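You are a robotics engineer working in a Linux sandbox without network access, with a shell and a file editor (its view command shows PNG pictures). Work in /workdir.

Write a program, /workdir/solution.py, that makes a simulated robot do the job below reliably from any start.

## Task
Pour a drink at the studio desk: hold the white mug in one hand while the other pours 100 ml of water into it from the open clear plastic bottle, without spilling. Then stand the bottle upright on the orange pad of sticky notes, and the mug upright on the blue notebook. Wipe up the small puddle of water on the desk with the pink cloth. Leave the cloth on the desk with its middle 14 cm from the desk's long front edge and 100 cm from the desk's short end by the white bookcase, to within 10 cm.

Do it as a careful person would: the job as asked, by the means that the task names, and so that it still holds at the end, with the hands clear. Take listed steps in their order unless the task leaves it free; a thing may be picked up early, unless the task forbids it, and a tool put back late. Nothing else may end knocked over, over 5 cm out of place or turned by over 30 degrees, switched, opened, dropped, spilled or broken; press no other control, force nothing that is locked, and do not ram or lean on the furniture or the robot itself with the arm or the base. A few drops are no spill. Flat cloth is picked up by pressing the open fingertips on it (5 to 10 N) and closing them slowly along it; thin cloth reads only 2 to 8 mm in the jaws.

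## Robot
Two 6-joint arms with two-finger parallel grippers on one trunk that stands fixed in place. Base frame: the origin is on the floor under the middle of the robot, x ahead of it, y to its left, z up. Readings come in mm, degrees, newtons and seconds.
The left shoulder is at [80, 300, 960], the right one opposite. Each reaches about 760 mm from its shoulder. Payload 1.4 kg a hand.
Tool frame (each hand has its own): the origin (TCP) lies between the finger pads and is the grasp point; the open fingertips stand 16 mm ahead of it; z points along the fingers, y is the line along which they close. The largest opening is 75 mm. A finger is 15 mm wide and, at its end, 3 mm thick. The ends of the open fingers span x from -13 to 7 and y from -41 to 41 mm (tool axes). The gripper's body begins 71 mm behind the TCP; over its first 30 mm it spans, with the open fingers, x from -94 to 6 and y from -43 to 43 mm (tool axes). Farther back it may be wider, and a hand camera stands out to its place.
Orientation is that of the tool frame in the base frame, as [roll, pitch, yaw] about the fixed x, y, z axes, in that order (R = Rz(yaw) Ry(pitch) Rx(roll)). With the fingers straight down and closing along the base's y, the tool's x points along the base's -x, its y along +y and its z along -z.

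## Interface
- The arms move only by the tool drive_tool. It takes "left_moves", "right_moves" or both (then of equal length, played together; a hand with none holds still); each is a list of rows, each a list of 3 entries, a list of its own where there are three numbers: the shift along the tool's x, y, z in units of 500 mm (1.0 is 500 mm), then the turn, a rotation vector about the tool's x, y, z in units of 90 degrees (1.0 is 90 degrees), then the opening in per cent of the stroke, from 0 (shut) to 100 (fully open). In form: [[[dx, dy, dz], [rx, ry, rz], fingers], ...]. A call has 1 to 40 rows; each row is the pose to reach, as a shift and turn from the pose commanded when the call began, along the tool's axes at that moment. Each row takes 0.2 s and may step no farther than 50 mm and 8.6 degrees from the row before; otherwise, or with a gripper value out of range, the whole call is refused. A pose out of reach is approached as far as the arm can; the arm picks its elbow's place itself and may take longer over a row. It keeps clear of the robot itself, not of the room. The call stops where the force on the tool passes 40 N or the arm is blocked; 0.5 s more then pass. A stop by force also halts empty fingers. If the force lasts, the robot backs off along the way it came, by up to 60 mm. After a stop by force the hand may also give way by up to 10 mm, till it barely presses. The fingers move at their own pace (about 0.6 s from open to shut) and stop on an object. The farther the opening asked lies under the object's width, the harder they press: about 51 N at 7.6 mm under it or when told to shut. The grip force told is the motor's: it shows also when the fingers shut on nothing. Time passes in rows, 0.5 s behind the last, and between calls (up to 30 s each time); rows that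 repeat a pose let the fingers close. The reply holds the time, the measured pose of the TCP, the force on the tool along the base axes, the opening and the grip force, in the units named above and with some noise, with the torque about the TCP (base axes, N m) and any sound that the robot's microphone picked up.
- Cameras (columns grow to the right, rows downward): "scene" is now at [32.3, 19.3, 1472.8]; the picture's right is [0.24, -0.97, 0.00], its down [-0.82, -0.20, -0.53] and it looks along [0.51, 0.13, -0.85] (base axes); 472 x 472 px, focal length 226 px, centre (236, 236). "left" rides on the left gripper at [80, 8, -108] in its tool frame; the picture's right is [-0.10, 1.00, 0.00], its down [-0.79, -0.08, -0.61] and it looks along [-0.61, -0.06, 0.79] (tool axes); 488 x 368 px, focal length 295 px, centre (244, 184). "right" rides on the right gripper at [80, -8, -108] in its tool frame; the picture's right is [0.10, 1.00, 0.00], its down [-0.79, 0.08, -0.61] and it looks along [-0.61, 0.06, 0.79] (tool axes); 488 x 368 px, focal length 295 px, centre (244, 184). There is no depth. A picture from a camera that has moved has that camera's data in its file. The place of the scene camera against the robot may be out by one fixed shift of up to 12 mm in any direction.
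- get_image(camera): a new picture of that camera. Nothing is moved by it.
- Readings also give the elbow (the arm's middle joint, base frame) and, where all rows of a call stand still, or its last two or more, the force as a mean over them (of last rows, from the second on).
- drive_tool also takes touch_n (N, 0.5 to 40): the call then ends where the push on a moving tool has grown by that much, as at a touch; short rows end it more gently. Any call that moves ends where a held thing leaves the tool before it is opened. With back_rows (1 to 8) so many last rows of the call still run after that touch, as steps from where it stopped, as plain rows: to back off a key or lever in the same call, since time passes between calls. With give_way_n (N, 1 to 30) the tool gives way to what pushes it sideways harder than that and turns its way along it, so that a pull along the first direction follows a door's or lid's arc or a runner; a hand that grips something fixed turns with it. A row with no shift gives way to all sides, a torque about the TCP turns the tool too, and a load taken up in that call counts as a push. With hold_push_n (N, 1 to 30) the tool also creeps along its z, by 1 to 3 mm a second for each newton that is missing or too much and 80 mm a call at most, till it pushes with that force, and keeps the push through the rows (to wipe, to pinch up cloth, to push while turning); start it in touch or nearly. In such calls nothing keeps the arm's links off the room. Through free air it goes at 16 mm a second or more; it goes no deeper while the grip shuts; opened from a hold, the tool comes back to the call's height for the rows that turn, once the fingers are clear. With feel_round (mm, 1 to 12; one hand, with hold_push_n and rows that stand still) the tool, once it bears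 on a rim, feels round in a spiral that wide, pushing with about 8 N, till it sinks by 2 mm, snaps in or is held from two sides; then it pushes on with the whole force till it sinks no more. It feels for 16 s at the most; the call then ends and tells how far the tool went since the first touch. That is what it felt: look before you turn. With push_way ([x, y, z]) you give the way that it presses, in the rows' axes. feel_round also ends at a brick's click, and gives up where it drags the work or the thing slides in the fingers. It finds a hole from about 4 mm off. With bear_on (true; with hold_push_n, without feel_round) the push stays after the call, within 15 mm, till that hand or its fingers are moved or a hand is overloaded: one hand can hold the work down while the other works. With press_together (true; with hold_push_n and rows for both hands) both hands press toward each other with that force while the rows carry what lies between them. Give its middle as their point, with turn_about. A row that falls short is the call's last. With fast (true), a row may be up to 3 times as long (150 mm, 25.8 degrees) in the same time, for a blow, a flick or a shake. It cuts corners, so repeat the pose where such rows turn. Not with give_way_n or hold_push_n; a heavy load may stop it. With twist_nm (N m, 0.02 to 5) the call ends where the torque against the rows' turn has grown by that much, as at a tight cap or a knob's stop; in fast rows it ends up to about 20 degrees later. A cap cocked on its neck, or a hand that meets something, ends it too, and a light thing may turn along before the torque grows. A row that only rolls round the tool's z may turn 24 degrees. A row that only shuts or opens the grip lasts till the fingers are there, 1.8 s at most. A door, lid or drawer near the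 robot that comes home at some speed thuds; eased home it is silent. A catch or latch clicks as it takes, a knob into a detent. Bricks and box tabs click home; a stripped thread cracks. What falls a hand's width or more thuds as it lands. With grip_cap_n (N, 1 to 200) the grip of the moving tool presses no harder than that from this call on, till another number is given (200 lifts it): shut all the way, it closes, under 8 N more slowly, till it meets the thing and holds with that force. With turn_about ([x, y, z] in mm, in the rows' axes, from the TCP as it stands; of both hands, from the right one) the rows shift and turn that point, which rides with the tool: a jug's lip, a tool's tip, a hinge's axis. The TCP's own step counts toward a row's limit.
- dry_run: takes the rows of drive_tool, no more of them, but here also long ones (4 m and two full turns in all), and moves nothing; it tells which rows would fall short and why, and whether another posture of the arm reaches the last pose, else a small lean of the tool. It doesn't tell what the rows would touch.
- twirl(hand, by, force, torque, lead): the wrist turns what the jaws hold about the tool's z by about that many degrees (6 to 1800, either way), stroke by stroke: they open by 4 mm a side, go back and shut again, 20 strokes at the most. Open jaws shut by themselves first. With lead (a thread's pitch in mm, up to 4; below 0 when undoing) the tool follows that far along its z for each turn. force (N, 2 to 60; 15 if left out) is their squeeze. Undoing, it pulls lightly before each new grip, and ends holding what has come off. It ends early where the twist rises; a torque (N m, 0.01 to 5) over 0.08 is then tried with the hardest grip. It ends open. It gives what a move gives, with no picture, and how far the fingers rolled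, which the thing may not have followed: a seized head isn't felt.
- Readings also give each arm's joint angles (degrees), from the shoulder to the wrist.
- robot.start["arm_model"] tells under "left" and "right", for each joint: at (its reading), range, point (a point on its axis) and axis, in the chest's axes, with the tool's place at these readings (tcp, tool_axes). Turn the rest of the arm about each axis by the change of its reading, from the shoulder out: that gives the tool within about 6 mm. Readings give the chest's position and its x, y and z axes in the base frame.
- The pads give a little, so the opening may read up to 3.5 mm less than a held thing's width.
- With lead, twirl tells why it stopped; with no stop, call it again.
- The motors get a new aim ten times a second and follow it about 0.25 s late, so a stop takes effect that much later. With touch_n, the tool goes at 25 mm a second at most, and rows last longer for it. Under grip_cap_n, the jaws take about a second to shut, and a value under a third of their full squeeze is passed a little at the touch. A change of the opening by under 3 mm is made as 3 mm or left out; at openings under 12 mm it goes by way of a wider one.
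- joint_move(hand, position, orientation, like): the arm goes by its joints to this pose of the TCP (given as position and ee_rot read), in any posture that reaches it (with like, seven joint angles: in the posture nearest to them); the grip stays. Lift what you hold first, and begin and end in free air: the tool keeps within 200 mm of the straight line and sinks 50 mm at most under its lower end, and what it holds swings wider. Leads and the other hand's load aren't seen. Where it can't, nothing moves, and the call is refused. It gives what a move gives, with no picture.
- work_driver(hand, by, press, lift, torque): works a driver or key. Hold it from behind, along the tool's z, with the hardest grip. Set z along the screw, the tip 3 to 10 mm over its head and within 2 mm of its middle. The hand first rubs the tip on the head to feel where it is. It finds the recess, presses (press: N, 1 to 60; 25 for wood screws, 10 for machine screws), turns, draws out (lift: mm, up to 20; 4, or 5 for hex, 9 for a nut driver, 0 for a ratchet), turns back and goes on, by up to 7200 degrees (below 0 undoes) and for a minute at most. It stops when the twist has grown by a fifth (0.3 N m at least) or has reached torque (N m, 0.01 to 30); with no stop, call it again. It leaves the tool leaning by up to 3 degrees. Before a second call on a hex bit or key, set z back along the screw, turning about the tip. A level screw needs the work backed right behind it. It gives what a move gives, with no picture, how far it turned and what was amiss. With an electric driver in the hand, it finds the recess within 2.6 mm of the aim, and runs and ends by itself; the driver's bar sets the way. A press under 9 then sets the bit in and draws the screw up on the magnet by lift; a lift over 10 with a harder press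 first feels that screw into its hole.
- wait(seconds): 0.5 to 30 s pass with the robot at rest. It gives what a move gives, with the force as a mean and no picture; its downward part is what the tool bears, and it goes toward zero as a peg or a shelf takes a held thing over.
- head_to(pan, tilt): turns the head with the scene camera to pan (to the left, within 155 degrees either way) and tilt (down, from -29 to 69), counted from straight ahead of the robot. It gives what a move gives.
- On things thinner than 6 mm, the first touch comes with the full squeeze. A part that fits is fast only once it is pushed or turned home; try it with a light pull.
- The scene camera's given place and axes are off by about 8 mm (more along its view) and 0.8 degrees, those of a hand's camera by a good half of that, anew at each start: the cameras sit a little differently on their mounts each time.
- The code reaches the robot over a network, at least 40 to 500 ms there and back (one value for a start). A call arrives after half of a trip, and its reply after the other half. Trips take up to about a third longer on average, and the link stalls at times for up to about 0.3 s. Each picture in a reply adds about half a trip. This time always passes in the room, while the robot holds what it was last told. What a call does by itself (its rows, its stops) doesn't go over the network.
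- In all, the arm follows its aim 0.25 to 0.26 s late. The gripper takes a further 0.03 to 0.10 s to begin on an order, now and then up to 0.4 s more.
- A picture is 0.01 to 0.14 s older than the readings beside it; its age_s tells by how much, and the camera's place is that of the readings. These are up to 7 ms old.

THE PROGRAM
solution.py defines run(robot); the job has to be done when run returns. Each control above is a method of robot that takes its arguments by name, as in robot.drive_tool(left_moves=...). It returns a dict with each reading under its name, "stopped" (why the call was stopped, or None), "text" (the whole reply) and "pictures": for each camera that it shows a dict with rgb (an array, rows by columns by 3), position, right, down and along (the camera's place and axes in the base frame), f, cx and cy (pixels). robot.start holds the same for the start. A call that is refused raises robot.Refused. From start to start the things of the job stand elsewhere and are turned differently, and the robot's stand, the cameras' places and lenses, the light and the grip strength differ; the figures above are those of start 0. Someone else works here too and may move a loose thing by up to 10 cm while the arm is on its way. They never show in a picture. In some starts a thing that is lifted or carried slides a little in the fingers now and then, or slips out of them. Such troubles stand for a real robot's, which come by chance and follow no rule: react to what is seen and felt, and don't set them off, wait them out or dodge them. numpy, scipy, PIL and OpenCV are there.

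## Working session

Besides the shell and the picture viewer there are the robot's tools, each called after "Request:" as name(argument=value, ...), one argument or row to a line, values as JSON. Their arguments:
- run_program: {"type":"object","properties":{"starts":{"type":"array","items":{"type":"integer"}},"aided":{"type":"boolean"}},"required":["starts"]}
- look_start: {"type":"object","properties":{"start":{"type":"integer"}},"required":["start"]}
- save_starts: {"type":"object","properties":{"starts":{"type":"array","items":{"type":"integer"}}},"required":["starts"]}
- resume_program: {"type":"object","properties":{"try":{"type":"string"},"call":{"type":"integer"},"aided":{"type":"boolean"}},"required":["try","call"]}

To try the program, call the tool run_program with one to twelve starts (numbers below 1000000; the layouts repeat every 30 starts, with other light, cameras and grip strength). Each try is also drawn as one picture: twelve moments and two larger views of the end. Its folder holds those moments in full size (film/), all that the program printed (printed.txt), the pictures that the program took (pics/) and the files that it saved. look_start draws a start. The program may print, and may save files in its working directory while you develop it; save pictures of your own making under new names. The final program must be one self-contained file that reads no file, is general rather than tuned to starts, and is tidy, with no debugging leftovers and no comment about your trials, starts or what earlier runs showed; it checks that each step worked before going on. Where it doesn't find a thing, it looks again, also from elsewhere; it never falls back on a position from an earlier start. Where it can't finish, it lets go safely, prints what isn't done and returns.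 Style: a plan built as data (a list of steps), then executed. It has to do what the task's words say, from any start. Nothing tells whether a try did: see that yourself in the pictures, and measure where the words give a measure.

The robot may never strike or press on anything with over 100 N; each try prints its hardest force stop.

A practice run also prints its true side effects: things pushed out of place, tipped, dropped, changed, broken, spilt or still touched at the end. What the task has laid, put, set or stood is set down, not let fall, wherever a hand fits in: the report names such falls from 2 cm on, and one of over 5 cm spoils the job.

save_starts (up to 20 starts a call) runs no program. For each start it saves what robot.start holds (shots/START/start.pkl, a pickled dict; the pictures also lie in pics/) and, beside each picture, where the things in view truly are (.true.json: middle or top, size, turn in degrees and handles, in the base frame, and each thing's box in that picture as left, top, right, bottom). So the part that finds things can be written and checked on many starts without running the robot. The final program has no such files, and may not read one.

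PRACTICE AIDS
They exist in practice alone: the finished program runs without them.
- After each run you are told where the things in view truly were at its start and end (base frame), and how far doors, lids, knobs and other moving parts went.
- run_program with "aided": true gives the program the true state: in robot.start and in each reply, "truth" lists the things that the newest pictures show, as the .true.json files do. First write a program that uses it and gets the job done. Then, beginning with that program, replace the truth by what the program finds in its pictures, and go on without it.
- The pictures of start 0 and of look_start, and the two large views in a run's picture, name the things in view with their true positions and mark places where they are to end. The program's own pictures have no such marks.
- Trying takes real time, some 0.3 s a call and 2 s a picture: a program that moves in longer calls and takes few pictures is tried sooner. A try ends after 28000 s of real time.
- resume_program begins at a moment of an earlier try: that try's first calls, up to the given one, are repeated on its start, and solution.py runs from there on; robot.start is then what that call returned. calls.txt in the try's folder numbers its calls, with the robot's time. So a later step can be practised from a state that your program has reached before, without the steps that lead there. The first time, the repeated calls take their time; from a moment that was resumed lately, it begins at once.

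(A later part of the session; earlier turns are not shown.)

Request:
run_program(
  starts=[91,102,93,92,94,96,110,111,120,114,108,97],
  aided=false,
)

```text
start 91: the program ran to its end; ended at 359 s after 236 calls; force stops 0; side effects: none; picture: runs/023_start91/film.png
truly, at the start (base frame, mm): mug middle [532.0, 83.0, 797.0], turned 24.0 degrees; water bottle middle [683.0, -14.0, 856.0], turned 33.0 degrees; sticky notes middle [622.0, -123.0, 755.0], turned -169.0 degrees; blue notebook middle [358.0, 215.0, 758.0], turned -28.0 degrees; pink microfibre cloth middle [516.0, 664.0, 756.0], its own corners [[428.0, 594.0, 752.0], [438.0, 590.0, 754.0], [440.0, 589.0, 757.0], [434.0, 604.0, 763.0]], 28% lying open; desk side leaf top [785.0, -163.0, 750.0], turned -45.0 degrees; notebook cover middle [358.0, 215.0, 767.0], turned to -0.0 degrees (shut 0.0, open 178.0); ratchet screwdriver middle [295.0, 469.0, 768.0], turned -123.0 degrees; battery charger middle [771.0, 163.0, 765.0], turned -45.0 degrees; knob controller middle [234.0, 689.0, 832.0], turned -46.0 degrees; lid middle [728.0, 64.0, 756.0], turned -45.0 degrees; controller stand middle [242.0, 692.0, 820.0], turned -45.0 degrees
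truly, at the end (base frame, mm): mug middle [362.0, 206.0, 815.0], turned -71.0 degrees; water bottle middle [627.0, -124.0, 866.0], turned 30.0 degrees; sticky notes middle [622.0, -123.0, 755.0], turned -169.0 degrees; blue notebook middle [358.0, 215.0, 758.0], turned -28.0 degrees; pink microfibre cloth middle [506.0, 106.0, 770.0], its own corners [[421.0, 129.0, 751.0], [422.0, 85.0, 765.0], [421.0, 70.0, 779.0], [423.0, 83.0, 788.0]], 17% lying open; desk side leaf top [785.0, -163.0, 750.0], turned -45.0 degrees; ratchet screwdriver middle [295.0, 469.0, 768.0], turned -123.0 degrees; bit case lid middle [290.0, 551.0, 763.0], turned to -0.0 degrees (shut 0.0, open 150.0); bit case middle [290.0, 552.0, 756.0], turned -72.0 degrees; notebook cover middle [358.0, 215.0, 767.0], turned to -0.0 degrees (shut 0.0, open 178.0); controller stand middle [242.0, 692.0, 820.0], turned -45.0 degrees; controller cord middle [457.0, 751.0, 778.0]
truly, parts that move: notebook cover turns from 0 (shut) to 178 (open) degrees: -0 at the start, -0 to -0 on the way, -0 at the end; bit case lid turns from 0 (shut) to 150 (open) degrees: -0 at the start, -0 to -0 on the way, -0 at the end; send button slides from 0 (shut) to 2 (open) mm: -0 at the start, -0 to -0 on the way, -0 at the end; charger switch slides from 0 (shut) to 10 (open) mm: 0 at the start, 0 to 0 on the way, 0 at the end; tape record key slides from 0 (shut) to 4 (open) mm: -0 at the start, -0 to -0 on the way, -0 at the end; cassette lid turns from 0 (shut) to 100 (open) degrees: -0 at the start, -0 to -0 on the way, -0 at the end; sixteenth encoder knob turns from -140 (shut) to 140 (open) degrees: -0 at the start, -0 to -0 on the way, -0 at the end; twelfth encoder knob turns from -140 (shut) to 140 (open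) degrees: -0 at the start, -0 to -0 on the way, -0 at the end
Done; the mug holds about 103 ml.

start 102: the program ran to its end; ended at 411 s after 248 calls; force stops 0; side effects: none; picture: runs/023_start102/film.png
truly, at the start (base frame, mm): mug middle [528.0, 3.0, 797.0], turned -56.0 degrees; water bottle middle [624.0, -107.0, 856.0], turned -94.0 degrees; sticky notes middle [732.0, -187.0, 755.0], turned 31.0 degrees; blue notebook middle [387.0, 181.0, 758.0], turned -37.0 degrees; pink microfibre cloth middle [516.0, 594.0, 756.0], its own corners [[428.0, 523.0, 752.0], [438.0, 519.0, 754.0], [440.0, 519.0, 757.0], [434.0, 533.0, 763.0]], 28% lying open; desk side leaf top [785.0, -233.0, 750.0], turned -45.0 degrees; notebook cover middle [387.0, 181.0, 767.0], turned to -0.0 degrees (shut 0.0, open 178.0); ratchet screwdriver middle [295.0, 398.0, 768.0], turned -123.0 degrees; bit case lid middle [290.0, 481.0, 763.0], turned to -0.0 degrees (shut 0.0, open 150.0); bit case middle [290.0, 481.0, 756.0], turned -72.0 degrees; knob controller middle [234.0, 618.0, 832.0], turned -46.0 degrees; controller stand middle [242.0, 621.0, 820.0], turned -45.0 degrees
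truly, at the end (base frame, mm): mug middle [379.0, 168.0, 815.0], turned -118.0 degrees; water bottle middle [729.0, -186.0, 866.0], turned -102.0 degrees; sticky notes middle [732.0, -187.0, 755.0], turned 31.0 degrees; blue notebook middle [387.0, 181.0, 758.0], turned -37.0 degrees; pink microfibre cloth middle [504.0, 35.0, 767.0], its own corners [[411.0, 12.0, 751.0], [414.0, 33.0, 751.0], [414.0, 26.0, 755.0], [416.0, 46.0, 765.0]], 19% lying open; controller plug middle [308.0, 596.0, 856.0], turned 44.0 degrees; eighth encoder knob middle [262.0, 593.0, 856.0], turned to -0.0 degrees (shut -140.0, open 140.0); twelfth encoder knob middle [245.0, 577.0, 842.0], turned to -0.0 degrees (shut -140.0, open 140.0); sixteenth encoder knob middle [229.0, 562.0, 828.0], turned to -0.0 degrees (shut -140.0, open 140.0); ratchet screwdriver middle [295.0, 398.0, 768.0], turned -123.0 degrees; bit case lid middle [290.0, 481.0, 763.0], turned to -0.0 degrees (shut 0.0, open 150.0); bit case middle [290.0, 481.0, 756.0], turned -72.0 degrees; knob controller middle [234.0, 618.0, 832.0], turned -46.0 degrees; controller stand middle [242.0, 621.0, 820.0], turned -45.0 degrees; notebook cover middle [387.0, 181.0, 767.0], turned to -0.0 degrees (shut 0.0, open 178.0)
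truly, parts that move: notebook cover turns from 0 (shut) to 178 (open) degrees: -0 at the start, -0 to -0 on the way, -0 at the end; bit case lid turns from 0 (shut) to 150 (open) degrees: -0 at the start, -0 to -0 on the way, -0 at the end; right key slides from 0 (shut) to 1 (open) mm: -0 at the start, -0 to -0 on the way, -0 at the end; delete key slides from 0 (shut) to 1 (open) mm: -0 at the start, -0 to -0 on the way, -0 at the end; enter key slides from 0 (shut) to 1 (open) mm: -0 at the start, -0 to -0 on the way, -0 at the end; fourth encoder knob turns from -140 (shut) to 140 (open) degrees: -0 at the start, -0 to -0 on the way, -0 at the end; eighth encoder knob turns from -140 (shut) to 140 (open) degrees: -0 at the start, -0 to -0 on the way, -0 at the end; twelfth encoder knob turns from -140 (shut) to 140 (open) degrees: -0 at the start, -0 to -0 on the way, -0 at the end
pour 100 ml into the mug: the mug is no longer where it was
Done; the mug holds about 99 ml.

start 93: the program ran to its end; ended at 345 s after 209 calls; force stops 0; side effects: none; picture: runs/023_start93/film.png
truly, at the start (base frame, mm): mug middle [518.0, 124.0, 797.0], turned 171.0 degrees; water bottle middle [627.0, -76.0, 856.0], turned 28.0 degrees; sticky notes middle [812.0, -173.0, 755.0], turned 68.0 degrees; blue notebook middle [346.0, 205.0, 758.0], turned -45.0 degrees; pink microfibre cloth middle [516.0, 594.0, 756.0], its own corners [[428.0, 523.0, 752.0], [438.0, 519.0, 754.0], [440.0, 519.0, 757.0], [434.0, 533.0, 763.0]], 28% lying open; desk side leaf top [785.0, -233.0, 750.0], turned -45.0 degrees; notebook cover middle [346.0, 205.0, 767.0], turned to -0.0 degrees (shut 0.0, open 178.0); ratchet screwdriver middle [295.0, 398.0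, 768.0], turned -123.0 degrees; bit case lid middle [290.0, 481.0, 763.0], turned to -0.0 degrees (shut 0.0, open 150.0); knob controller middle [234.0, 618.0, 832.0], turned -46.0 degrees; battery charger middle [771.0, 92.0, 765.0], turned -45.0 degrees
truly, at the end (base frame, mm): mug middle [334.0, 210.0, 815.0], turned 170.0 degrees; water bottle middle [808.0, -174.0, 866.0], turned 16.0 degrees; sticky notes middle [812.0, -173.0, 755.0], turned 68.0 degrees; blue notebook middle [346.0, 205.0, 758.0], turned -45.0 degrees; pink microfibre cloth middle [486.0, 54.0, 766.0], its own corners [[419.0, -23.0, 760.0], [423.0, -21.0, 764.0], [422.0, -21.0, 767.0], [410.0, 15.0, 778.0]], 19% lying open; desk side leaf top [785.0, -233.0, 750.0], turned -45.0 degrees; controller plug middle [308.0, 596.0, 856.0], turned 44.0 degrees; bit case lid middle [290.0, 481.0, 763.0], turned to -0.0 degrees (shut 0.0, open 150.0); ratchet screwdriver middle [295.0, 398.0, 768.0], turned -123.0 degrees; bit case middle [290.0, 481.0, 756.0], turned -72.0 degrees; knob controller middle [234.0, 618.0, 832.0], turned -46.0 degrees; controller stand middle [242.0, 621.0, 820.0], turned -45.0 degrees; notebook cover middle [346.0, 205.0, 767.0], turned to -0.0 degrees (shut 0.0, open 178.0); controller cord middle [457.0, 680.0, 778.0]
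truly, parts that move: notebook cover turns from 0 (shut) to 178 (open) degrees: -0 at the start, -0 to -0 on the way, -0 at the end; bit case lid turns from 0 (shut) to 150 (open) degrees: -0 at the start, -0 to -0 on the way, -0 at the end; delete key slides from 0 (shut) to 1 (open) mm: -0 at the start, -0 to -0 on the way, -0 at the end; enter key slides from 0 (shut) to 1 (open) mm: -0 at the start, -0 to -0 on the way, -0 at the end; second shift key slides from 0 (shut) to 1 (open) mm: -0 at the start, -0 to -0 on the way, -0 at the end; charger switch slides from 0 (shut) to 10 (open) mm: 0 at the start, 0 to 0 on the way, 0 at the end; fourth encoder knob turns from -140 (shut) to 140 (open) degrees: -0 at the start, -0 to -0 on the way, -0 at the end; eighth encoder knob turns from -140 (shut) to 140 (open) degrees: -0 at the start, -0 to -0 on the way, -0 at the end
Done; the mug holds about 103 ml.

start 92: the program ran to its end; ended at 377 s after 249 calls; force stops 0; side effects: none; picture: runs/023_start92/film.png
truly, at the start (base frame, mm): mug middle [477.0, 20.0, 797.0], turned -177.0 degrees; water bottle middle [633.0, -22.0, 856.0], turned 103.0 degrees; sticky notes middle [808.0, -196.0, 755.0], turned -164.0 degrees; blue notebook middle [331.0, 247.0, 758.0], turned 67.0 degrees; pink microfibre cloth middle [516.0, 664.0, 756.0], its own corners [[428.0, 594.0, 752.0], [438.0, 590.0, 754.0], [440.0, 589.0, 757.0], [434.0, 604.0, 763.0]], 28% lying open; desk side leaf top [785.0, -163.0, 750.0], turned -45.0 degrees; notebook cover middle [331.0, 247.0, 767.0], turned to -0.0 degrees (shut 0.0, open 178.0); ratchet screwdriver middle [295.0, 469.0, 768.0], turned -123.0 degrees; battery charger middle [771.0, 163.0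, 765.0], turned -45.0 degrees; knob controller middle [234.0, 689.0, 832.0], turned -46.0 degrees; lid middle [728.0, 64.0, 756.0], turned -45.0 degrees; controller stand middle [242.0, 692.0, 820.0], turned -45.0 degrees
truly, at the end (base frame, mm): mug middle [317.0, 240.0, 815.0], turned -160.0 degrees; water bottle middle [803.0, -196.0, 866.0], turned 85.0 degrees; sticky notes middle [808.0, -196.0, 755.0], turned -164.0 degrees; blue notebook middle [331.0, 247.0, 758.0], turned 67.0 degrees; pink microfibre cloth middle [513.0, 116.0, 768.0], its own corners [[429.0, 136.0, 751.0], [428.0, 80.0, 766.0], [428.0, 71.0, 776.0], [430.0, 86.0, 783.0]], 20% lying open; desk side leaf top [785.0, -163.0, 750.0], turned -45.0 degrees; ratchet screwdriver middle [295.0, 469.0, 768.0], turned -123.0 degrees; bit case lid middle [290.0, 551.0, 763.0], turned to -0.0 degrees (shut 0.0, open 150.0); bit case middle [290.0, 552.0, 756.0], turned -72.0 degrees; notebook cover middle [331.0, 247.0, 767.0], turned to -0.0 degrees (shut 0.0, open 178.0); spare lead plug middle [434.0, 648.0, 753.0], turned 61.0 degrees
truly, parts that move: notebook cover turns from 0 (shut) to 178 (open) degrees: -0 at the start, -0 to -0 on the way, -0 at the end; bit case lid turns from 0 (shut) to 150 (open) degrees: -0 at the start, -0 to -0 on the way, -0 at the end; charger switch slides from 0 (shut) to 10 (open) mm: 0 at the start, 0 to 0 on the way, 0 at the end; send button slides from 0 (shut) to 2 (open) mm: -0 at the start, -0 to -0 on the way, -0 at the end; tape record key slides from 0 (shut) to 4 (open) mm: -0 at the start, -0 to -0 on the way, -0 at the end; tape play key slides from 0 (shut) to 4 (open) mm: -0 at the start, -0 to -0 on the way, -0 at the end; tape rewind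 key slides from 0 (shut) to 4 (open) mm: -0 at the start, -0 to -0 on the way, -0 at the end; sixteenth encoder knob turns from -140 (shut) to 140 (open) degrees: -0 at the start, -0 to -0 on the way, -0 at the end
pour 100 ml into the mug: the mug is no longer where it was
Done; the mug holds about 98 ml.

start 94: the program ran to its end; ended at 403 s after 208 calls; force stops 0; side effects: none; picture: runs/023_start94/film.png
truly, at the start (base frame, mm): mug middle [446.0, 24.0, 797.0], turned -40.0 degrees; water bottle middle [646.0, 8.0, 856.0], turned -154.0 degrees; sticky notes middle [769.0, -130.0, 755.0], turned -118.0 degrees; blue notebook middle [405.0, 238.0, 758.0], turned -47.0 degrees; pink microfibre cloth middle [551.0, 629.0, 756.0], its own corners [[463.0, 558.0, 752.0], [474.0, 554.0, 754.0], [475.0, 554.0, 757.0], [469.0, 569.0, 763.0]], 28% lying open; desk side leaf top [820.0, -198.0, 750.0], turned -45.0 degrees; notebook cover middle [405.0, 238.0, 767.0], turned to -0.0 degrees (shut 0.0, open 178.0); ratchet screwdriver middle [330.0, 434.0, 768.0], turned -123.0 degrees; bit case lid middle [325.0, 516.0, 763.0], turned to -0.0 degrees (shut 0.0, open 150.0); knob controller middle [270.0, 654.0, 832.0], turned -46.0 degrees; controller stand middle [278.0, 656.0, 820.0], turned -45.0 degrees
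truly, at the end (base frame, mm): mug middle [402.0, 224.0, 815.0], turned -119.0 degrees; water bottle middle [764.0, -126.0, 866.0], turned -168.0 degrees; sticky notes middle [769.0, -130.0, 755.0], turned -118.0 degrees; blue notebook middle [405.0, 238.0, 758.0], turned -47.0 degrees; pink microfibre cloth middle [522.0, 86.0, 767.0], its own corners [[441.0, 44.0, 751.0], [447.0, 42.0, 757.0], [447.0, 40.0, 761.0], [446.0, 52.0, 779.0]], 17% lying open; desk side leaf top [820.0, -198.0, 750.0], turned -45.0 degrees; ratchet screwdriver middle [330.0, 434.0, 768.0], turned -123.0 degrees; twelfth encoder knob middle [281.0, 612.0, 842.0], turned to -0.0 degrees (shut -140.0, open 140.0); sixteenth encoder knob middle [265.0, 597.0, 828.0], turned to -0.0 degrees (shut -140.0, open 140.0); controller plug middle [344.0, 632.0, 856.0], turned 44.0 degrees; bit case lid middle [325.0, 516.0, 763.0], turned to -0.0 degrees (shut 0.0, open 150.0); bit case middle [325.0, 516.0, 756.0], turned -72.0 degrees; knob controller middle [270.0, 654.0, 832.0], turned -46.0 degrees; notebook cover middle [405.0, 238.0, 767.0], turned to -0.0 degrees (shut 0.0, open 178.0); controller stand middle [278.0, 656.0, 820.0], turned -45.0 degrees; spare lead plug middle [471.0, 611.0, 753.0], turned 58.0 degrees
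truly, parts that move: notebook cover turns from 0 (shut) to 178 (open) degrees: -0 at the start, -0 to -0 on the way, -0 at the end; bit case lid turns from 0 (shut) to 150 (open) degrees: -0 at the start, -0 to -0 on the way, -0 at the end; right key slides from 0 (shut) to 1 (open) mm: -0 at the start, -0 to -0 on the way, -0 at the end; backslash key slides from 0 (shut) to 1 (open) mm: -0 at the start, -0 to -0 on the way, -0 at the end; enter key slides from 0 (shut) to 1 (open) mm: -0 at the start, -0 to -0 on the way, -0 at the end; delete key slides from 0 (shut) to 1 (open) mm: -0 at the start, -0 to -0 on the way, -0 at the end; twelfth encoder knob turns from -140 (shut) to 140 (open) degrees: -0 at the start, -0 to -0 on the way, -0 at the end; eighth encoder knob turns from -140 (shut) to 140 (open) degrees: -0 at the start, -0 to -0 on the way, -0 at the end
Done; the mug holds about 100 ml.

start 96: the program ran to its end; ended at 317 s after 214 calls; force stops 0; side effects: none; picture: runs/023_start96/film.png
truly, at the start (base frame, mm): mug middle [545.0, 84.0, 797.0], turned -110.0 degrees; water bottle middle [733.0, -72.0, 856.0], turned -167.0 degrees; sticky notes middle [581.0, -77.0, 755.0], turned 20.0 degrees; blue notebook middle [401.0, 276.0, 758.0], turned -49.0 degrees; pink microfibre cloth middle [516.0, 664.0, 756.0], its own corners [[428.0, 594.0, 752.0], [438.0, 590.0, 754.0], [440.0, 589.0, 757.0], [434.0, 604.0, 763.0]], 28% lying open; desk side leaf top [785.0, -163.0, 750.0], turned -45.0 degrees; notebook cover middle [402.0, 276.0, 767.0], turned to -0.0 degrees (shut 0.0, open 178.0); ratchet screwdriver middle [295.0, 469.0, 768.0], turned -123.0 degrees; knob controller middle [234.0, 689.0, 832.0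], turned -46.0 degrees; battery charger middle [771.0, 163.0, 765.0], turned -45.0 degrees; lid middle [728.0, 64.0, 756.0], turned -45.0 degrees; controller stand middle [242.0, 692.0, 820.0], turned -45.0 degrees
truly, at the end (base frame, mm): mug middle [398.0, 263.0, 815.0], turned -148.0 degrees; water bottle middle [588.0, -76.0, 866.0], turned -164.0 degrees; sticky notes middle [581.0, -77.0, 755.0], turned 20.0 degrees; blue notebook middle [401.0, 276.0, 758.0], turned -49.0 degrees; pink microfibre cloth middle [498.0, 98.0, 768.0], its own corners [[404.0, 93.0, 751.0], [407.0, 87.0, 759.0], [409.0, 84.0, 763.0], [414.0, 100.0, 771.0]], 17% lying open; desk side leaf top [785.0, -163.0, 750.0], turned -45.0 degrees; ratchet screwdriver middle [295.0, 469.0, 768.0], turned -123.0 degrees; bit case lid middle [290.0, 551.0, 763.0], turned to -0.0 degrees (shut 0.0, open 150.0); bit case middle [290.0, 552.0, 756.0], turned -72.0 degrees; notebook cover middle [402.0, 276.0, 767.0], turned to -0.0 degrees (shut 0.0, open 178.0); spare lead plug middle [434.0, 648.0, 753.0], turned 60.0 degrees
truly, parts that move: notebook cover turns from 0 (shut) to 178 (open) degrees: -0 at the start, -0 to -0 on the way, -0 at the end; bit case lid turns from 0 (shut) to 150 (open) degrees: -0 at the start, -0 to -0 on the way, -0 at the end; charger switch slides from 0 (shut) to 10 (open) mm: 0 at the start, 0 to 0 on the way, 0 at the end; twelfth encoder knob turns from -140 (shut) to 140 (open) degrees: -0 at the start, -0 to -0 on the way, -0 at the end; sixteenth encoder knob turns from -140 (shut) to 140 (open) degrees: -0 at the start, -0 to -0 on the way, -0 at the end; send button slides from 0 (shut) to 2 (open) mm: -0 at the start, -0 to -0 on the way,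 -0 at the end; snapshot button slides from 0 (shut) to 2 (open) mm: -0 at the start, -0 to -0 on the way, -0 at the end; tape record key slides from 0 (shut) to 4 (open) mm: -0 at the start, -0 to -0 on the way, -0 at the end
Done; the mug holds about 98 ml.

start 110: the program ran to its end; ended at 226 s after 139 calls; force stops 0; side effects: none; picture: runs/023_start110/film.png
truly, at the start (base frame, mm): mug middle [483.0, 20.0, 797.0], turned 107.0 degrees; water bottle middle [760.0, -84.0, 856.0], turned 12.0 degrees; sticky notes middle [612.0, -190.0, 755.0], turned -64.0 degrees; blue notebook middle [358.0, 196.0, 758.0], turned 107.0 degrees; pink microfibre cloth middle [516.0, 594.0, 756.0], its own corners [[428.0, 523.0, 752.0], [438.0, 519.0, 754.0], [440.0, 519.0, 757.0], [434.0, 533.0, 763.0]], 28% lying open; desk side leaf top [785.0, -233.0, 750.0], turned -45.0 degrees; notebook cover middle [358.0, 197.0, 767.0], turned to -0.0 degrees (shut 0.0, open 178.0); ratchet screwdriver middle [295.0, 398.0, 768.0], turned -123.0 degrees; knob controller middle [234.0, 618.0, 832.0], turned -46.0 degrees; controller stand middle [242.0, 621.0, 820.0], turned -45.0 degrees; battery charger middle [771.0, 92.0, 765.0], turned -45.0 degrees; marker pen middle [827.0, 262.0, 759.0], turned 43.0 degrees
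truly, at the end (base frame, mm): mug middle [474.0, 32.0, 797.0], turned 104.0 degrees; water bottle middle [760.0, -84.0, 856.0], turned 12.0 degrees; sticky notes middle [612.0, -190.0, 755.0], turned -64.0 degrees; blue notebook middle [358.0, 196.0, 758.0], turned 107.0 degrees; pink microfibre cloth middle [516.0, 594.0, 756.0], its own corners [[428.0, 523.0, 752.0], [438.0, 519.0, 754.0], [440.0, 519.0, 757.0], [434.0, 533.0, 763.0]], 28% lying open; lid middle [728.0, -7.0, 756.0], turned -45.0 degrees; controller plug middle [308.0, 596.0, 856.0], turned 44.0 degrees; bit case lid middle [290.0, 481.0, 763.0], turned to -0.0 degrees (shut 0.0, open 150.0); ratchet screwdriver middle [295.0, 398.0, 768.0], turned -123.0 degrees; charger switch middle [758.0, 48.0, 775.0], slid to 0.0 (shut 0.0, open 10.0); bit case middle [290.0, 481.0, 756.0], turned -72.0 degrees; rechargeable cell middle [801.0, 12.0, 757.0], turned -59.0 degrees; knob controller middle [234.0, 618.0, 832.0], turned -46.0 degrees; rechargeable cell middle [841.0, -4.0, 757.0], turned -39.0 degrees; controller stand middle [242.0, 621.0, 820.0], turned -45.0 degrees; battery charger middle [771.0, 92.0, 765.0], turned -45.0 degrees
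truly, parts that move: notebook cover turns from 0 (shut) to 178 (open) degrees: -0 at the start, -0 to -0 on the way, -0 at the end; backslash key slides from 0 (shut) to 1 (open) mm: -0 at the start, -0 to -0 on the way, -0 at the end; delete key slides from 0 (shut) to 1 (open) mm: -0 at the start, -0 to -0 on the way, -0 at the end; enter key slides from 0 (shut) to 1 (open) mm: -0 at the start, -0 to -0 on the way, -0 at the end; second shift key slides from 0 (shut) to 1 (open) mm: -0 at the start, -0 to -0 on the way, -0 at the end; down key slides from 0 (shut) to 1 (open) mm: -0 at the start, -0 to -0 on the way, -0 at the end; bit case lid turns from 0 (shut) to 150 (open) degrees: -0 at the start, -0 to -0 on the way, -0 at the end; charger switch slides from 0 (shut) to 10 (open) mm: 0 at the start, 0 to 0 on the way, 0 at the end
pour 100 ml into the mug: the mug is no longer where it was
pour 100 ml into the mug: the bottle is no longer where it was
pour 100 ml into the mug: the bottle is no longer where it was
pour 100 ml into the mug: the bottle is no longer where it was
pour 100 ml into the mug: the bottle is no longer where it was
pour 100 ml into the mug: the bottle is no longer where it was
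pour 100 ml into the mug: the bottle is no longer where it was
pour 100 ml into the mug: the bottle is no longer where it was
Not done: pour 100 ml into the mug; stand the bottle on the pad; stand the mug on the notebook; find the puddle; wipe up the puddle; leave the cloth in its place

start 111: the program ran to its end; ended at 354 s after 225 calls; force stops 0; side effects: none; picture: runs/023_start111/film.png
truly, at the start (base frame, mm): mug middle [601.0, 166.0, 797.0], turned -56.0 degrees; water bottle middle [738.0, -24.0, 856.0], turned -134.0 degrees; sticky notes middle [626.0, -127.0, 755.0], turned -55.0 degrees; blue notebook middle [390.0, 225.0, 758.0], turned 107.0 degrees; pink microfibre cloth middle [516.0, 664.0, 756.0], its own corners [[428.0, 594.0, 752.0], [438.0, 590.0, 754.0], [440.0, 589.0, 757.0], [434.0, 604.0, 763.0]], 28% lying open; desk side leaf top [785.0, -163.0, 750.0], turned -45.0 degrees; notebook cover middle [390.0, 226.0, 767.0], turned to -0.0 degrees (shut 0.0, open 178.0); ratchet screwdriver middle [295.0, 469.0, 768.0], turned -123.0 degrees; battery charger middle [771.0, 163.0, 765.0], turned -45.0 degrees; knob controller middle [234.0, 689.0, 832.0], turned -46.0 degrees; lid middle [728.0, 64.0, 756.0], turned -45.0 degrees; controller stand middle [242.0, 692.0, 820.0], turned -45.0 degrees; marker pen middle [827.0, 332.0, 759.0], turned 43.0 degrees
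truly, at the end (base frame, mm): mug middle [379.0, 213.0, 815.0], turned -126.0 degrees; water bottle middle [632.0, -123.0, 866.0], turned -139.0 degrees; sticky notes middle [626.0, -127.0, 755.0], turned -55.0 degrees; blue notebook middle [390.0, 225.0, 758.0], turned 107.0 degrees; pink microfibre cloth middle [495.0, 103.0, 766.0], its own corners [[410.0, 173.0, 792.0], [416.0, 90.0, 756.0], [415.0, 82.0, 760.0], [421.0, 93.0, 769.0]], 19% lying open; desk side leaf top [785.0, -163.0, 750.0], turned -45.0 degrees; ratchet screwdriver middle [295.0, 469.0, 768.0], turned -123.0 degrees; bit case lid middle [290.0, 551.0, 763.0], turned to -0.0 degrees (shut 0.0, open 150.0); bit case middle [290.0, 552.0, 756.0], turned -72.0 degrees; notebook cover middle [390.0, 226.0, 767.0], turned to -0.0 degrees (shut 0.0, open 178.0); spare lead plug middle [432.0, 647.0, 753.0], turned 59.0 degrees; controller cord middle [457.0, 751.0, 778.0]
truly, parts that move: notebook cover turns from 0 (shut) to 178 (open) degrees: -0 at the start, -0 to -0 on the way, -0 at the end; bit case lid turns from 0 (shut) to 150 (open) degrees: -0 at the start, -0 to -0 on the way, -0 at the end; charger switch slides from 0 (shut) to 10 (open) mm: 0 at the start, 0 to 0 on the way, 0 at the end; tape record key slides from 0 (shut) to 4 (open) mm: -0 at the start, -0 to -0 on the way, -0 at the end; tape play key slides from 0 (shut) to 4 (open) mm: -0 at the start, -0 to -0 on the way, -0 at the end; fourth encoder knob turns from -140 (shut) to 140 (open) degrees: -0 at the start, -0 to -0 on the way, -0 at the end; eighth encoder knob turns from -140 (shut) to 140 (open) degrees: -0 at the start, -0 to -0 on the way, -0 at the end; twelfth encoder knob turns from -140 (shut) to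 140 (open) degrees: -0 at the start, -0 to -0 on the way, -0 at the end
Done; the mug holds about 100 ml.

start 120: the program ran to its end; ended at 333 s after 215 calls; force stops 0; side effects: none; picture: runs/023_start120/film.png
truly, at the start (base frame, mm): mug middle [552.0, 83.0, 797.0], turned -36.0 degrees; water bottle middle [556.0, -87.0, 856.0], turned -129.0 degrees; sticky notes middle [677.0, -265.0, 755.0], turned -46.0 degrees; blue notebook middle [321.0, 206.0, 758.0], turned 178.0 degrees; pink microfibre cloth middle [481.0, 629.0, 756.0], its own corners [[393.0, 558.0, 752.0], [403.0, 554.0, 754.0], [404.0, 554.0, 757.0], [399.0, 569.0, 763.0]], 28% lying open; desk side leaf top [750.0, -198.0, 750.0], turned -45.0 degrees; notebook cover middle [321.0, 206.0, 767.0], turned to -0.0 degrees (shut 0.0, open 178.0); ratchet screwdriver middle [259.0, 434.0, 768.0], turned -123.0 degrees; fourth encoder knob middle [243.0, 644.0, 870.0], turned to -0.0 degrees (shut -140.0, open 140.0); fifteenth encoder knob middle [177.0, 615.0, 828.0], turned to -0.0 degrees (shut -140.0, open 140.0); eleventh encoder knob middle [193.0, 631.0, 842.0], turned to -0.0 degrees (shut -140.0, open 140.0); seventh encoder knob middle [209.0, 646.0, 856.0], turned to -0.0 degrees (shut -140.0, open 140.0); third encoder knob middle [225.0, 662.0, 870.0], turned to -0.0 degrees (shut -140.0, open 140.0); knob controller middle [199.0, 654.0, 832.0], turned -46.0 degrees; battery charger middle [735.0, 127.0, 765.0], turned -45.0 degrees; tenth encoder knob middle [175.0, 649.0, 842.0], turned to -0.0 degrees (shut -140.0, open 140.0)
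truly, at the end (base frame, mm): mug middle [314.0, 187.0, 815.0], turned -104.0 degrees; water bottle middle [679.0, -263.0, 866.0], turned -149.0 degrees; sticky notes middle [677.0, -265.0, 755.0], turned -46.0 degrees; blue notebook middle [321.0, 206.0, 758.0], turned 178.0 degrees; pink microfibre cloth middle [495.0, 77.0, 769.0], its own corners [[401.0, 42.0, 758.0], [411.0, 31.0, 759.0], [408.0, 31.0, 765.0], [406.0, 52.0, 780.0]], 16% lying open; desk side leaf top [750.0, -198.0, 750.0], turned -45.0 degrees; ratchet screwdriver middle [259.0, 434.0, 768.0], turned -123.0 degrees; bit case lid middle [255.0, 516.0, 763.0], turned to -0.0 degrees (shut 0.0, open 150.0); bit case middle [255.0, 516.0, 756.0], turned -72.0 degrees; spare lead plug middle [399.0, 613.0, 753.0], turned 61.0 degrees; notebook cover middle [321.0, 206.0, 767.0], turned to -0.0 degrees (shut 0.0, open 178.0); controller cord middle [421.0, 715.0, 778.0]
truly, parts that move: notebook cover turns from 0 (shut) to 178 (open) degrees: -0 at the start, -0 to -0 on the way, -0 at the end; fourth encoder knob turns from -140 (shut) to 140 (open) degrees: -0 at the start, -0 to -0 on the way, -0 at the end; fifteenth encoder knob turns from -140 (shut) to 140 (open) degrees: -0 at the start, -0 to -0 on the way, -0 at the end; eleventh encoder knob turns from -140 (shut) to 140 (open) degrees: -0 at the start, -0 to -0 on the way, -0 at the end; seventh encoder knob turns from -140 (shut) to 140 (open) degrees: -0 at the start, -0 to -0 on the way, -0 at the end; third encoder knob turns from -140 (shut) to 140 (open) degrees: -0 at the start, -0 to -0 on the way, -0 at the end; tenth encoder knob turns from -140 (shut) to 140 (open) degrees: -0 at the start, -0 to -0 on the way, -0 at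 the end; second encoder knob turns from -140 (shut) to 140 (open) degrees: -0 at the start, -0 to -0 on the way, -0 at the end
pour 100 ml into the mug: the mug is no longer where it was
Done; the mug holds about 98 ml.

start 114: the program ran to its end; ended at 359 s after 226 calls; force stops 0; side effects: none; picture: runs/023_start114/film.png
truly, at the start (base frame, mm): mug middle [558.0, 120.0, 797.0], turned 60.0 degrees; water bottle middle [551.0, -50.0, 856.0], turned 9.0 degrees; sticky notes middle [614.0, -163.0, 755.0], turned -176.0 degrees; blue notebook middle [347.0, 232.0, 758.0], turned 80.0 degrees; pink microfibre cloth middle [481.0, 629.0, 756.0], its own corners [[393.0, 558.0, 752.0], [403.0, 554.0, 754.0], [404.0, 554.0, 757.0], [399.0, 569.0, 763.0]], 28% lying open; desk side leaf top [750.0, -198.0, 750.0], turned -45.0 degrees; notebook cover middle [347.0, 233.0, 767.0], turned to -0.0 degrees (shut 0.0, open 178.0); ratchet screwdriver middle [259.0, 434.0, 768.0], turned -123.0 degrees; battery charger middle [735.0, 127.0, 765.0], turned -45.0 degrees; knob controller middle [199.0, 654.0, 832.0], turned -46.0 degrees; marker pen middle [792.0, 297.0, 759.0], turned 43.0 degrees; controller stand middle [207.0, 656.0, 820.0], turned -45.0 degrees; lid middle [693.0, 28.0, 756.0], turned -45.0 degrees
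truly, at the end (base frame, mm): mug middle [352.0, 243.0, 815.0], turned 70.0 degrees; water bottle middle [613.0, -161.0, 866.0], turned -1.0 degrees; sticky notes middle [614.0, -163.0, 755.0], turned -176.0 degrees; blue notebook middle [347.0, 232.0, 758.0], turned 80.0 degrees; pink microfibre cloth middle [462.0, 73.0, 767.0], its own corners [[365.0, 63.0, 751.0], [371.0, 58.0, 757.0], [371.0, 55.0, 760.0], [376.0, 75.0, 775.0]], 18% lying open; desk side leaf top [750.0, -198.0, 750.0], turned -45.0 degrees; ratchet screwdriver middle [259.0, 434.0, 768.0], turned -123.0 degrees; bit case lid middle [255.0, 516.0, 763.0], turned to -0.0 degrees (shut 0.0, open 150.0); bit case middle [255.0, 516.0, 756.0], turned -72.0 degrees; notebook cover middle [347.0, 233.0, 767.0], turned to -0.0 degrees (shut 0.0, open 178.0); spare lead plug middle [399.0, 613.0, 753.0], turned 61.0 degrees; controller cord middle [421.0, 715.0, 778.0]
truly, parts that move: notebook cover turns from 0 (shut) to 178 (open) degrees: -0 at the start, -0 to -0 on the way, -0 at the end; bit case lid turns from 0 (shut) to 150 (open) degrees: -0 at the start, -0 to -0 on the way, -0 at the end; charger switch slides from 0 (shut) to 10 (open) mm: 0 at the start, 0 to 0 on the way, 0 at the end; tape record key slides from 0 (shut) to 4 (open) mm: -0 at the start, -0 to -0 on the way, -0 at the end; tape play key slides from 0 (shut) to 4 (open) mm: -0 at the start, -0 to -0 on the way, -0 at the end; tape rewind key slides from 0 (shut) to 4 (open) mm: -0 at the start, -0 to -0 on the way, -0 at the end; sixteenth encoder knob turns from -140 (shut) to 140 (open) degrees: -0 at the start, -0 to -0 on the way, -0 at the end; fourth encoder knob turns from -140 (shut) to 140 (open) degrees: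 -0 at the start, -0 to -0 on the way, -0 at the end
pour 100 ml into the mug: the right arm stopped: stopped in row 11 (right hand): the held thing left the tool; the commanded pose is now the measured one
Done; the mug holds about 100 ml.

start 108: the program ran to its end; ended at 360 s after 245 calls; force stops 0; side effects: none; picture: runs/023_start108/film.png
truly, at the start (base frame, mm): mug middle [483.0, -43.0, 797.0], turned 165.0 degrees; water bottle middle [613.0, -127.0, 856.0], turned -128.0 degrees; sticky notes middle [686.0, -236.0, 755.0], turned -164.0 degrees; blue notebook middle [336.0, 183.0, 758.0], turned 134.0 degrees; pink microfibre cloth middle [516.0, 594.0, 756.0], its own corners [[428.0, 523.0, 752.0], [438.0, 519.0, 754.0], [440.0, 519.0, 757.0], [434.0, 533.0, 763.0]], 28% lying open; desk side leaf top [785.0, -233.0, 750.0], turned -45.0 degrees; notebook cover middle [336.0, 183.0, 767.0], turned to -0.0 degrees (shut 0.0, open 178.0); ratchet screwdriver middle [295.0, 398.0, 768.0], turned -123.0 degrees; bit case lid middle [290.0, 481.0, 763.0], turned to -0.0 degrees (shut 0.0, open 150.0); knob controller middle [234.0, 618.0, 832.0], turned -46.0 degrees; battery charger middle [771.0, 92.0, 765.0], turned -45.0 degrees; marker pen middle [827.0, 262.0, 759.0], turned 43.0 degrees
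truly, at the end (base frame, mm): mug middle [318.0, 182.0, 815.0], turned -179.0 degrees; water bottle middle [688.0, -234.0, 866.0], turned -140.0 degrees; sticky notes middle [686.0, -236.0, 755.0], turned -164.0 degrees; blue notebook middle [336.0, 183.0, 758.0], turned 134.0 degrees; pink microfibre cloth middle [490.0, 50.0, 767.0], its own corners [[404.0, 0.0, 751.0], [414.0, -4.0, 754.0], [414.0, -4.0, 757.0], [411.0, 14.0, 765.0]], 18% lying open; desk side leaf top [785.0, -233.0, 750.0], turned -45.0 degrees; controller plug middle [308.0, 596.0, 856.0], turned 44.0 degrees; sixteenth encoder knob middle [229.0, 562.0, 828.0], turned to -0.0 degrees (shut -140.0, open 140.0); ratchet screwdriver middle [295.0, 398.0, 768.0], turned -123.0 degrees; bit case lid middle [290.0, 481.0, 763.0], turned to -0.0 degrees (shut 0.0, open 150.0); bit case middle [290.0, 481.0, 756.0], turned -72.0 degrees; knob controller middle [234.0, 618.0, 832.0], turned -46.0 degrees; controller stand middle [242.0, 621.0, 820.0], turned -45.0 degrees; notebook cover middle [336.0, 183.0, 767.0], turned to -0.0 degrees (shut 0.0, open 178.0); controller cord middle [457.0, 680.0, 778.0]
truly, parts that move: notebook cover turns from 0 (shut) to 178 (open) degrees: -0 at the start, -0 to -0 on the way, -0 at the end; bit case lid turns from 0 (shut) to 150 (open) degrees: -0 at the start, -0 to -0 on the way, -0 at the end; delete key slides from 0 (shut) to 1 (open) mm: -0 at the start, -0 to -0 on the way, -0 at the end; enter key slides from 0 (shut) to 1 (open) mm: -0 at the start, -0 to -0 on the way, -0 at the end; second shift key slides from 0 (shut) to 1 (open) mm: -0 at the start, -0 to -0 on the way, -0 at the end; charger switch slides from 0 (shut) to 10 (open) mm: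 0 at the start, 0 to 0 on the way, 0 at the end; eighth encoder knob turns from -140 (shut) to 140 (open) degrees: -0 at the start, -0 to -0 on the way, -0 at the end; twelfth encoder knob turns from -140 (shut) to 140 (open) degrees: -0 at the start, -0 to -0 on the way, -0 at the end
Done; the mug holds about 103 ml.

start 97: the program ran to its end; ended at 354 s after 245 calls; force stops 0; side effects: none; picture: runs/023_start97/film.png
truly, at the start (base frame, mm): mug middle [582.0, 22.0, 797.0], turned -48.0 degrees; water bottle middle [637.0, -88.0, 856.0], turned -36.0 degrees; sticky notes middle [568.0, -217.0, 755.0], turned 47.0 degrees; blue notebook middle [276.0, 116.0, 758.0], turned 68.0 degrees; pink microfibre cloth middle [481.0, 558.0, 756.0], its own corners [[393.0, 487.0, 752.0], [403.0, 483.0, 754.0], [404.0, 483.0, 757.0], [399.0, 498.0, 763.0]], 28% lying open; desk side leaf top [750.0, -269.0, 750.0], turned -45.0 degrees; ratchet screwdriver middle [259.0, 363.0, 768.0], turned -123.0 degrees; bit case lid middle [255.0, 445.0, 763.0], turned to -0.0 degrees (shut 0.0, open 150.0); bit case middle [255.0, 445.0, 756.0], turned -72.0 degrees; notebook cover middle [276.0, 116.0, 767.0], turned to -0.0 degrees (shut 0.0, open 178.0); knob controller middle [199.0, 583.0, 832.0], turned -46.0 degrees; controller stand middle [207.0, 586.0, 820.0], turned -45.0 degrees; fifth encoder knob middle [174.0, 611.0, 856.0], turned to -0.0 degrees (shut -140.0, open 140.0); first encoder knob middle [191.0, 627.0, 870.0], turned to -0.0 degrees (shut -140.0, open 140.0); lid middle [693.0, -42.0, 756.0], turned -45.0 degrees; marker pen middle [792.0, 226.0, 759.0], turned 43.0 degrees
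truly, at the end (base frame, mm): mug middle [267.0, 102.0, 815.0], turned -121.0 degrees; water bottle middle [570.0, -221.0, 866.0], turned -47.0 degrees; sticky notes middle [568.0, -217.0, 755.0], turned 47.0 degrees; blue notebook middle [276.0, 116.0, 758.0], turned 68.0 degrees; pink microfibre cloth middle [471.0, 7.0, 767.0], its own corners [[397.0, -64.0, 751.0], [407.0, -66.0, 753.0], [406.0, -66.0, 756.0], [391.0, -33.0, 756.0]], 19% lying open; desk side leaf top [750.0, -269.0, 750.0], turned -45.0 degrees; controller plug middle [273.0, 561.0, 856.0], turned 44.0 degrees; fourth encoder knob middle [243.0, 573.0, 870.0], turned to -0.0 degrees (shut -140.0, open 140.0); eighth encoder knob middle [226.0, 557.0, 856.0], turned to -0.0 degrees (shut -140.0, open 140.0); twelfth encoder knob middle [210.0, 542.0, 842.0], turned to -0.0 degrees (shut -140.0, open 140.0); bit case lid middle [255.0, 445.0, 763.0], turned to -0.0 degrees (shut 0.0, open 150.0); bit case middle [255.0, 445.0, 756.0], turned -72.0 degrees; knob controller middle [199.0, 583.0, 832.0], turned -46.0 degrees; ratchet screwdriver middle [259.0, 363.0, 768.0], turned -123.0 degrees; spare lead plug middle [399.0, 542.0, 753.0], turned 61.0 degrees; controller stand middle [207.0, 586.0, 820.0], turned -45.0 degrees
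truly, parts that move: bit case lid turns from 0 (shut) to 150 (open) degrees: -0 at the start, -0 to -0 on the way, -0 at the end; notebook cover turns from 0 (shut) to 178 (open) degrees: -0 at the start, -0 to -0 on the way, -0 at the end; fifth encoder knob turns from -140 (shut) to 140 (open) degrees: -0 at the start, -0 to -0 on the way, -0 at the end; first encoder knob turns from -140 (shut) to 140 (open) degrees: -0 at the start, -0 to -0 on the way, -0 at the end; backslash key slides from 0 (shut) to 1 (open) mm: -0 at the start, -0 to -0 on the way, -0 at the end; charger switch slides from 0 (shut) to 10 (open) mm: 0 at the start, 0 to 0 on the way, 0 at the end; fourth encoder knob turns from -140 (shut) to 140 (open) degrees: -0 at the start, -0 to -0 on the way, -0 at the end; eighth encoder knob turns from -140 (shut) to 140 (open) degrees: -0 at the start, -0 to -0 on the way, -0 at the end
Done; the mug holds about 95 ml.
```

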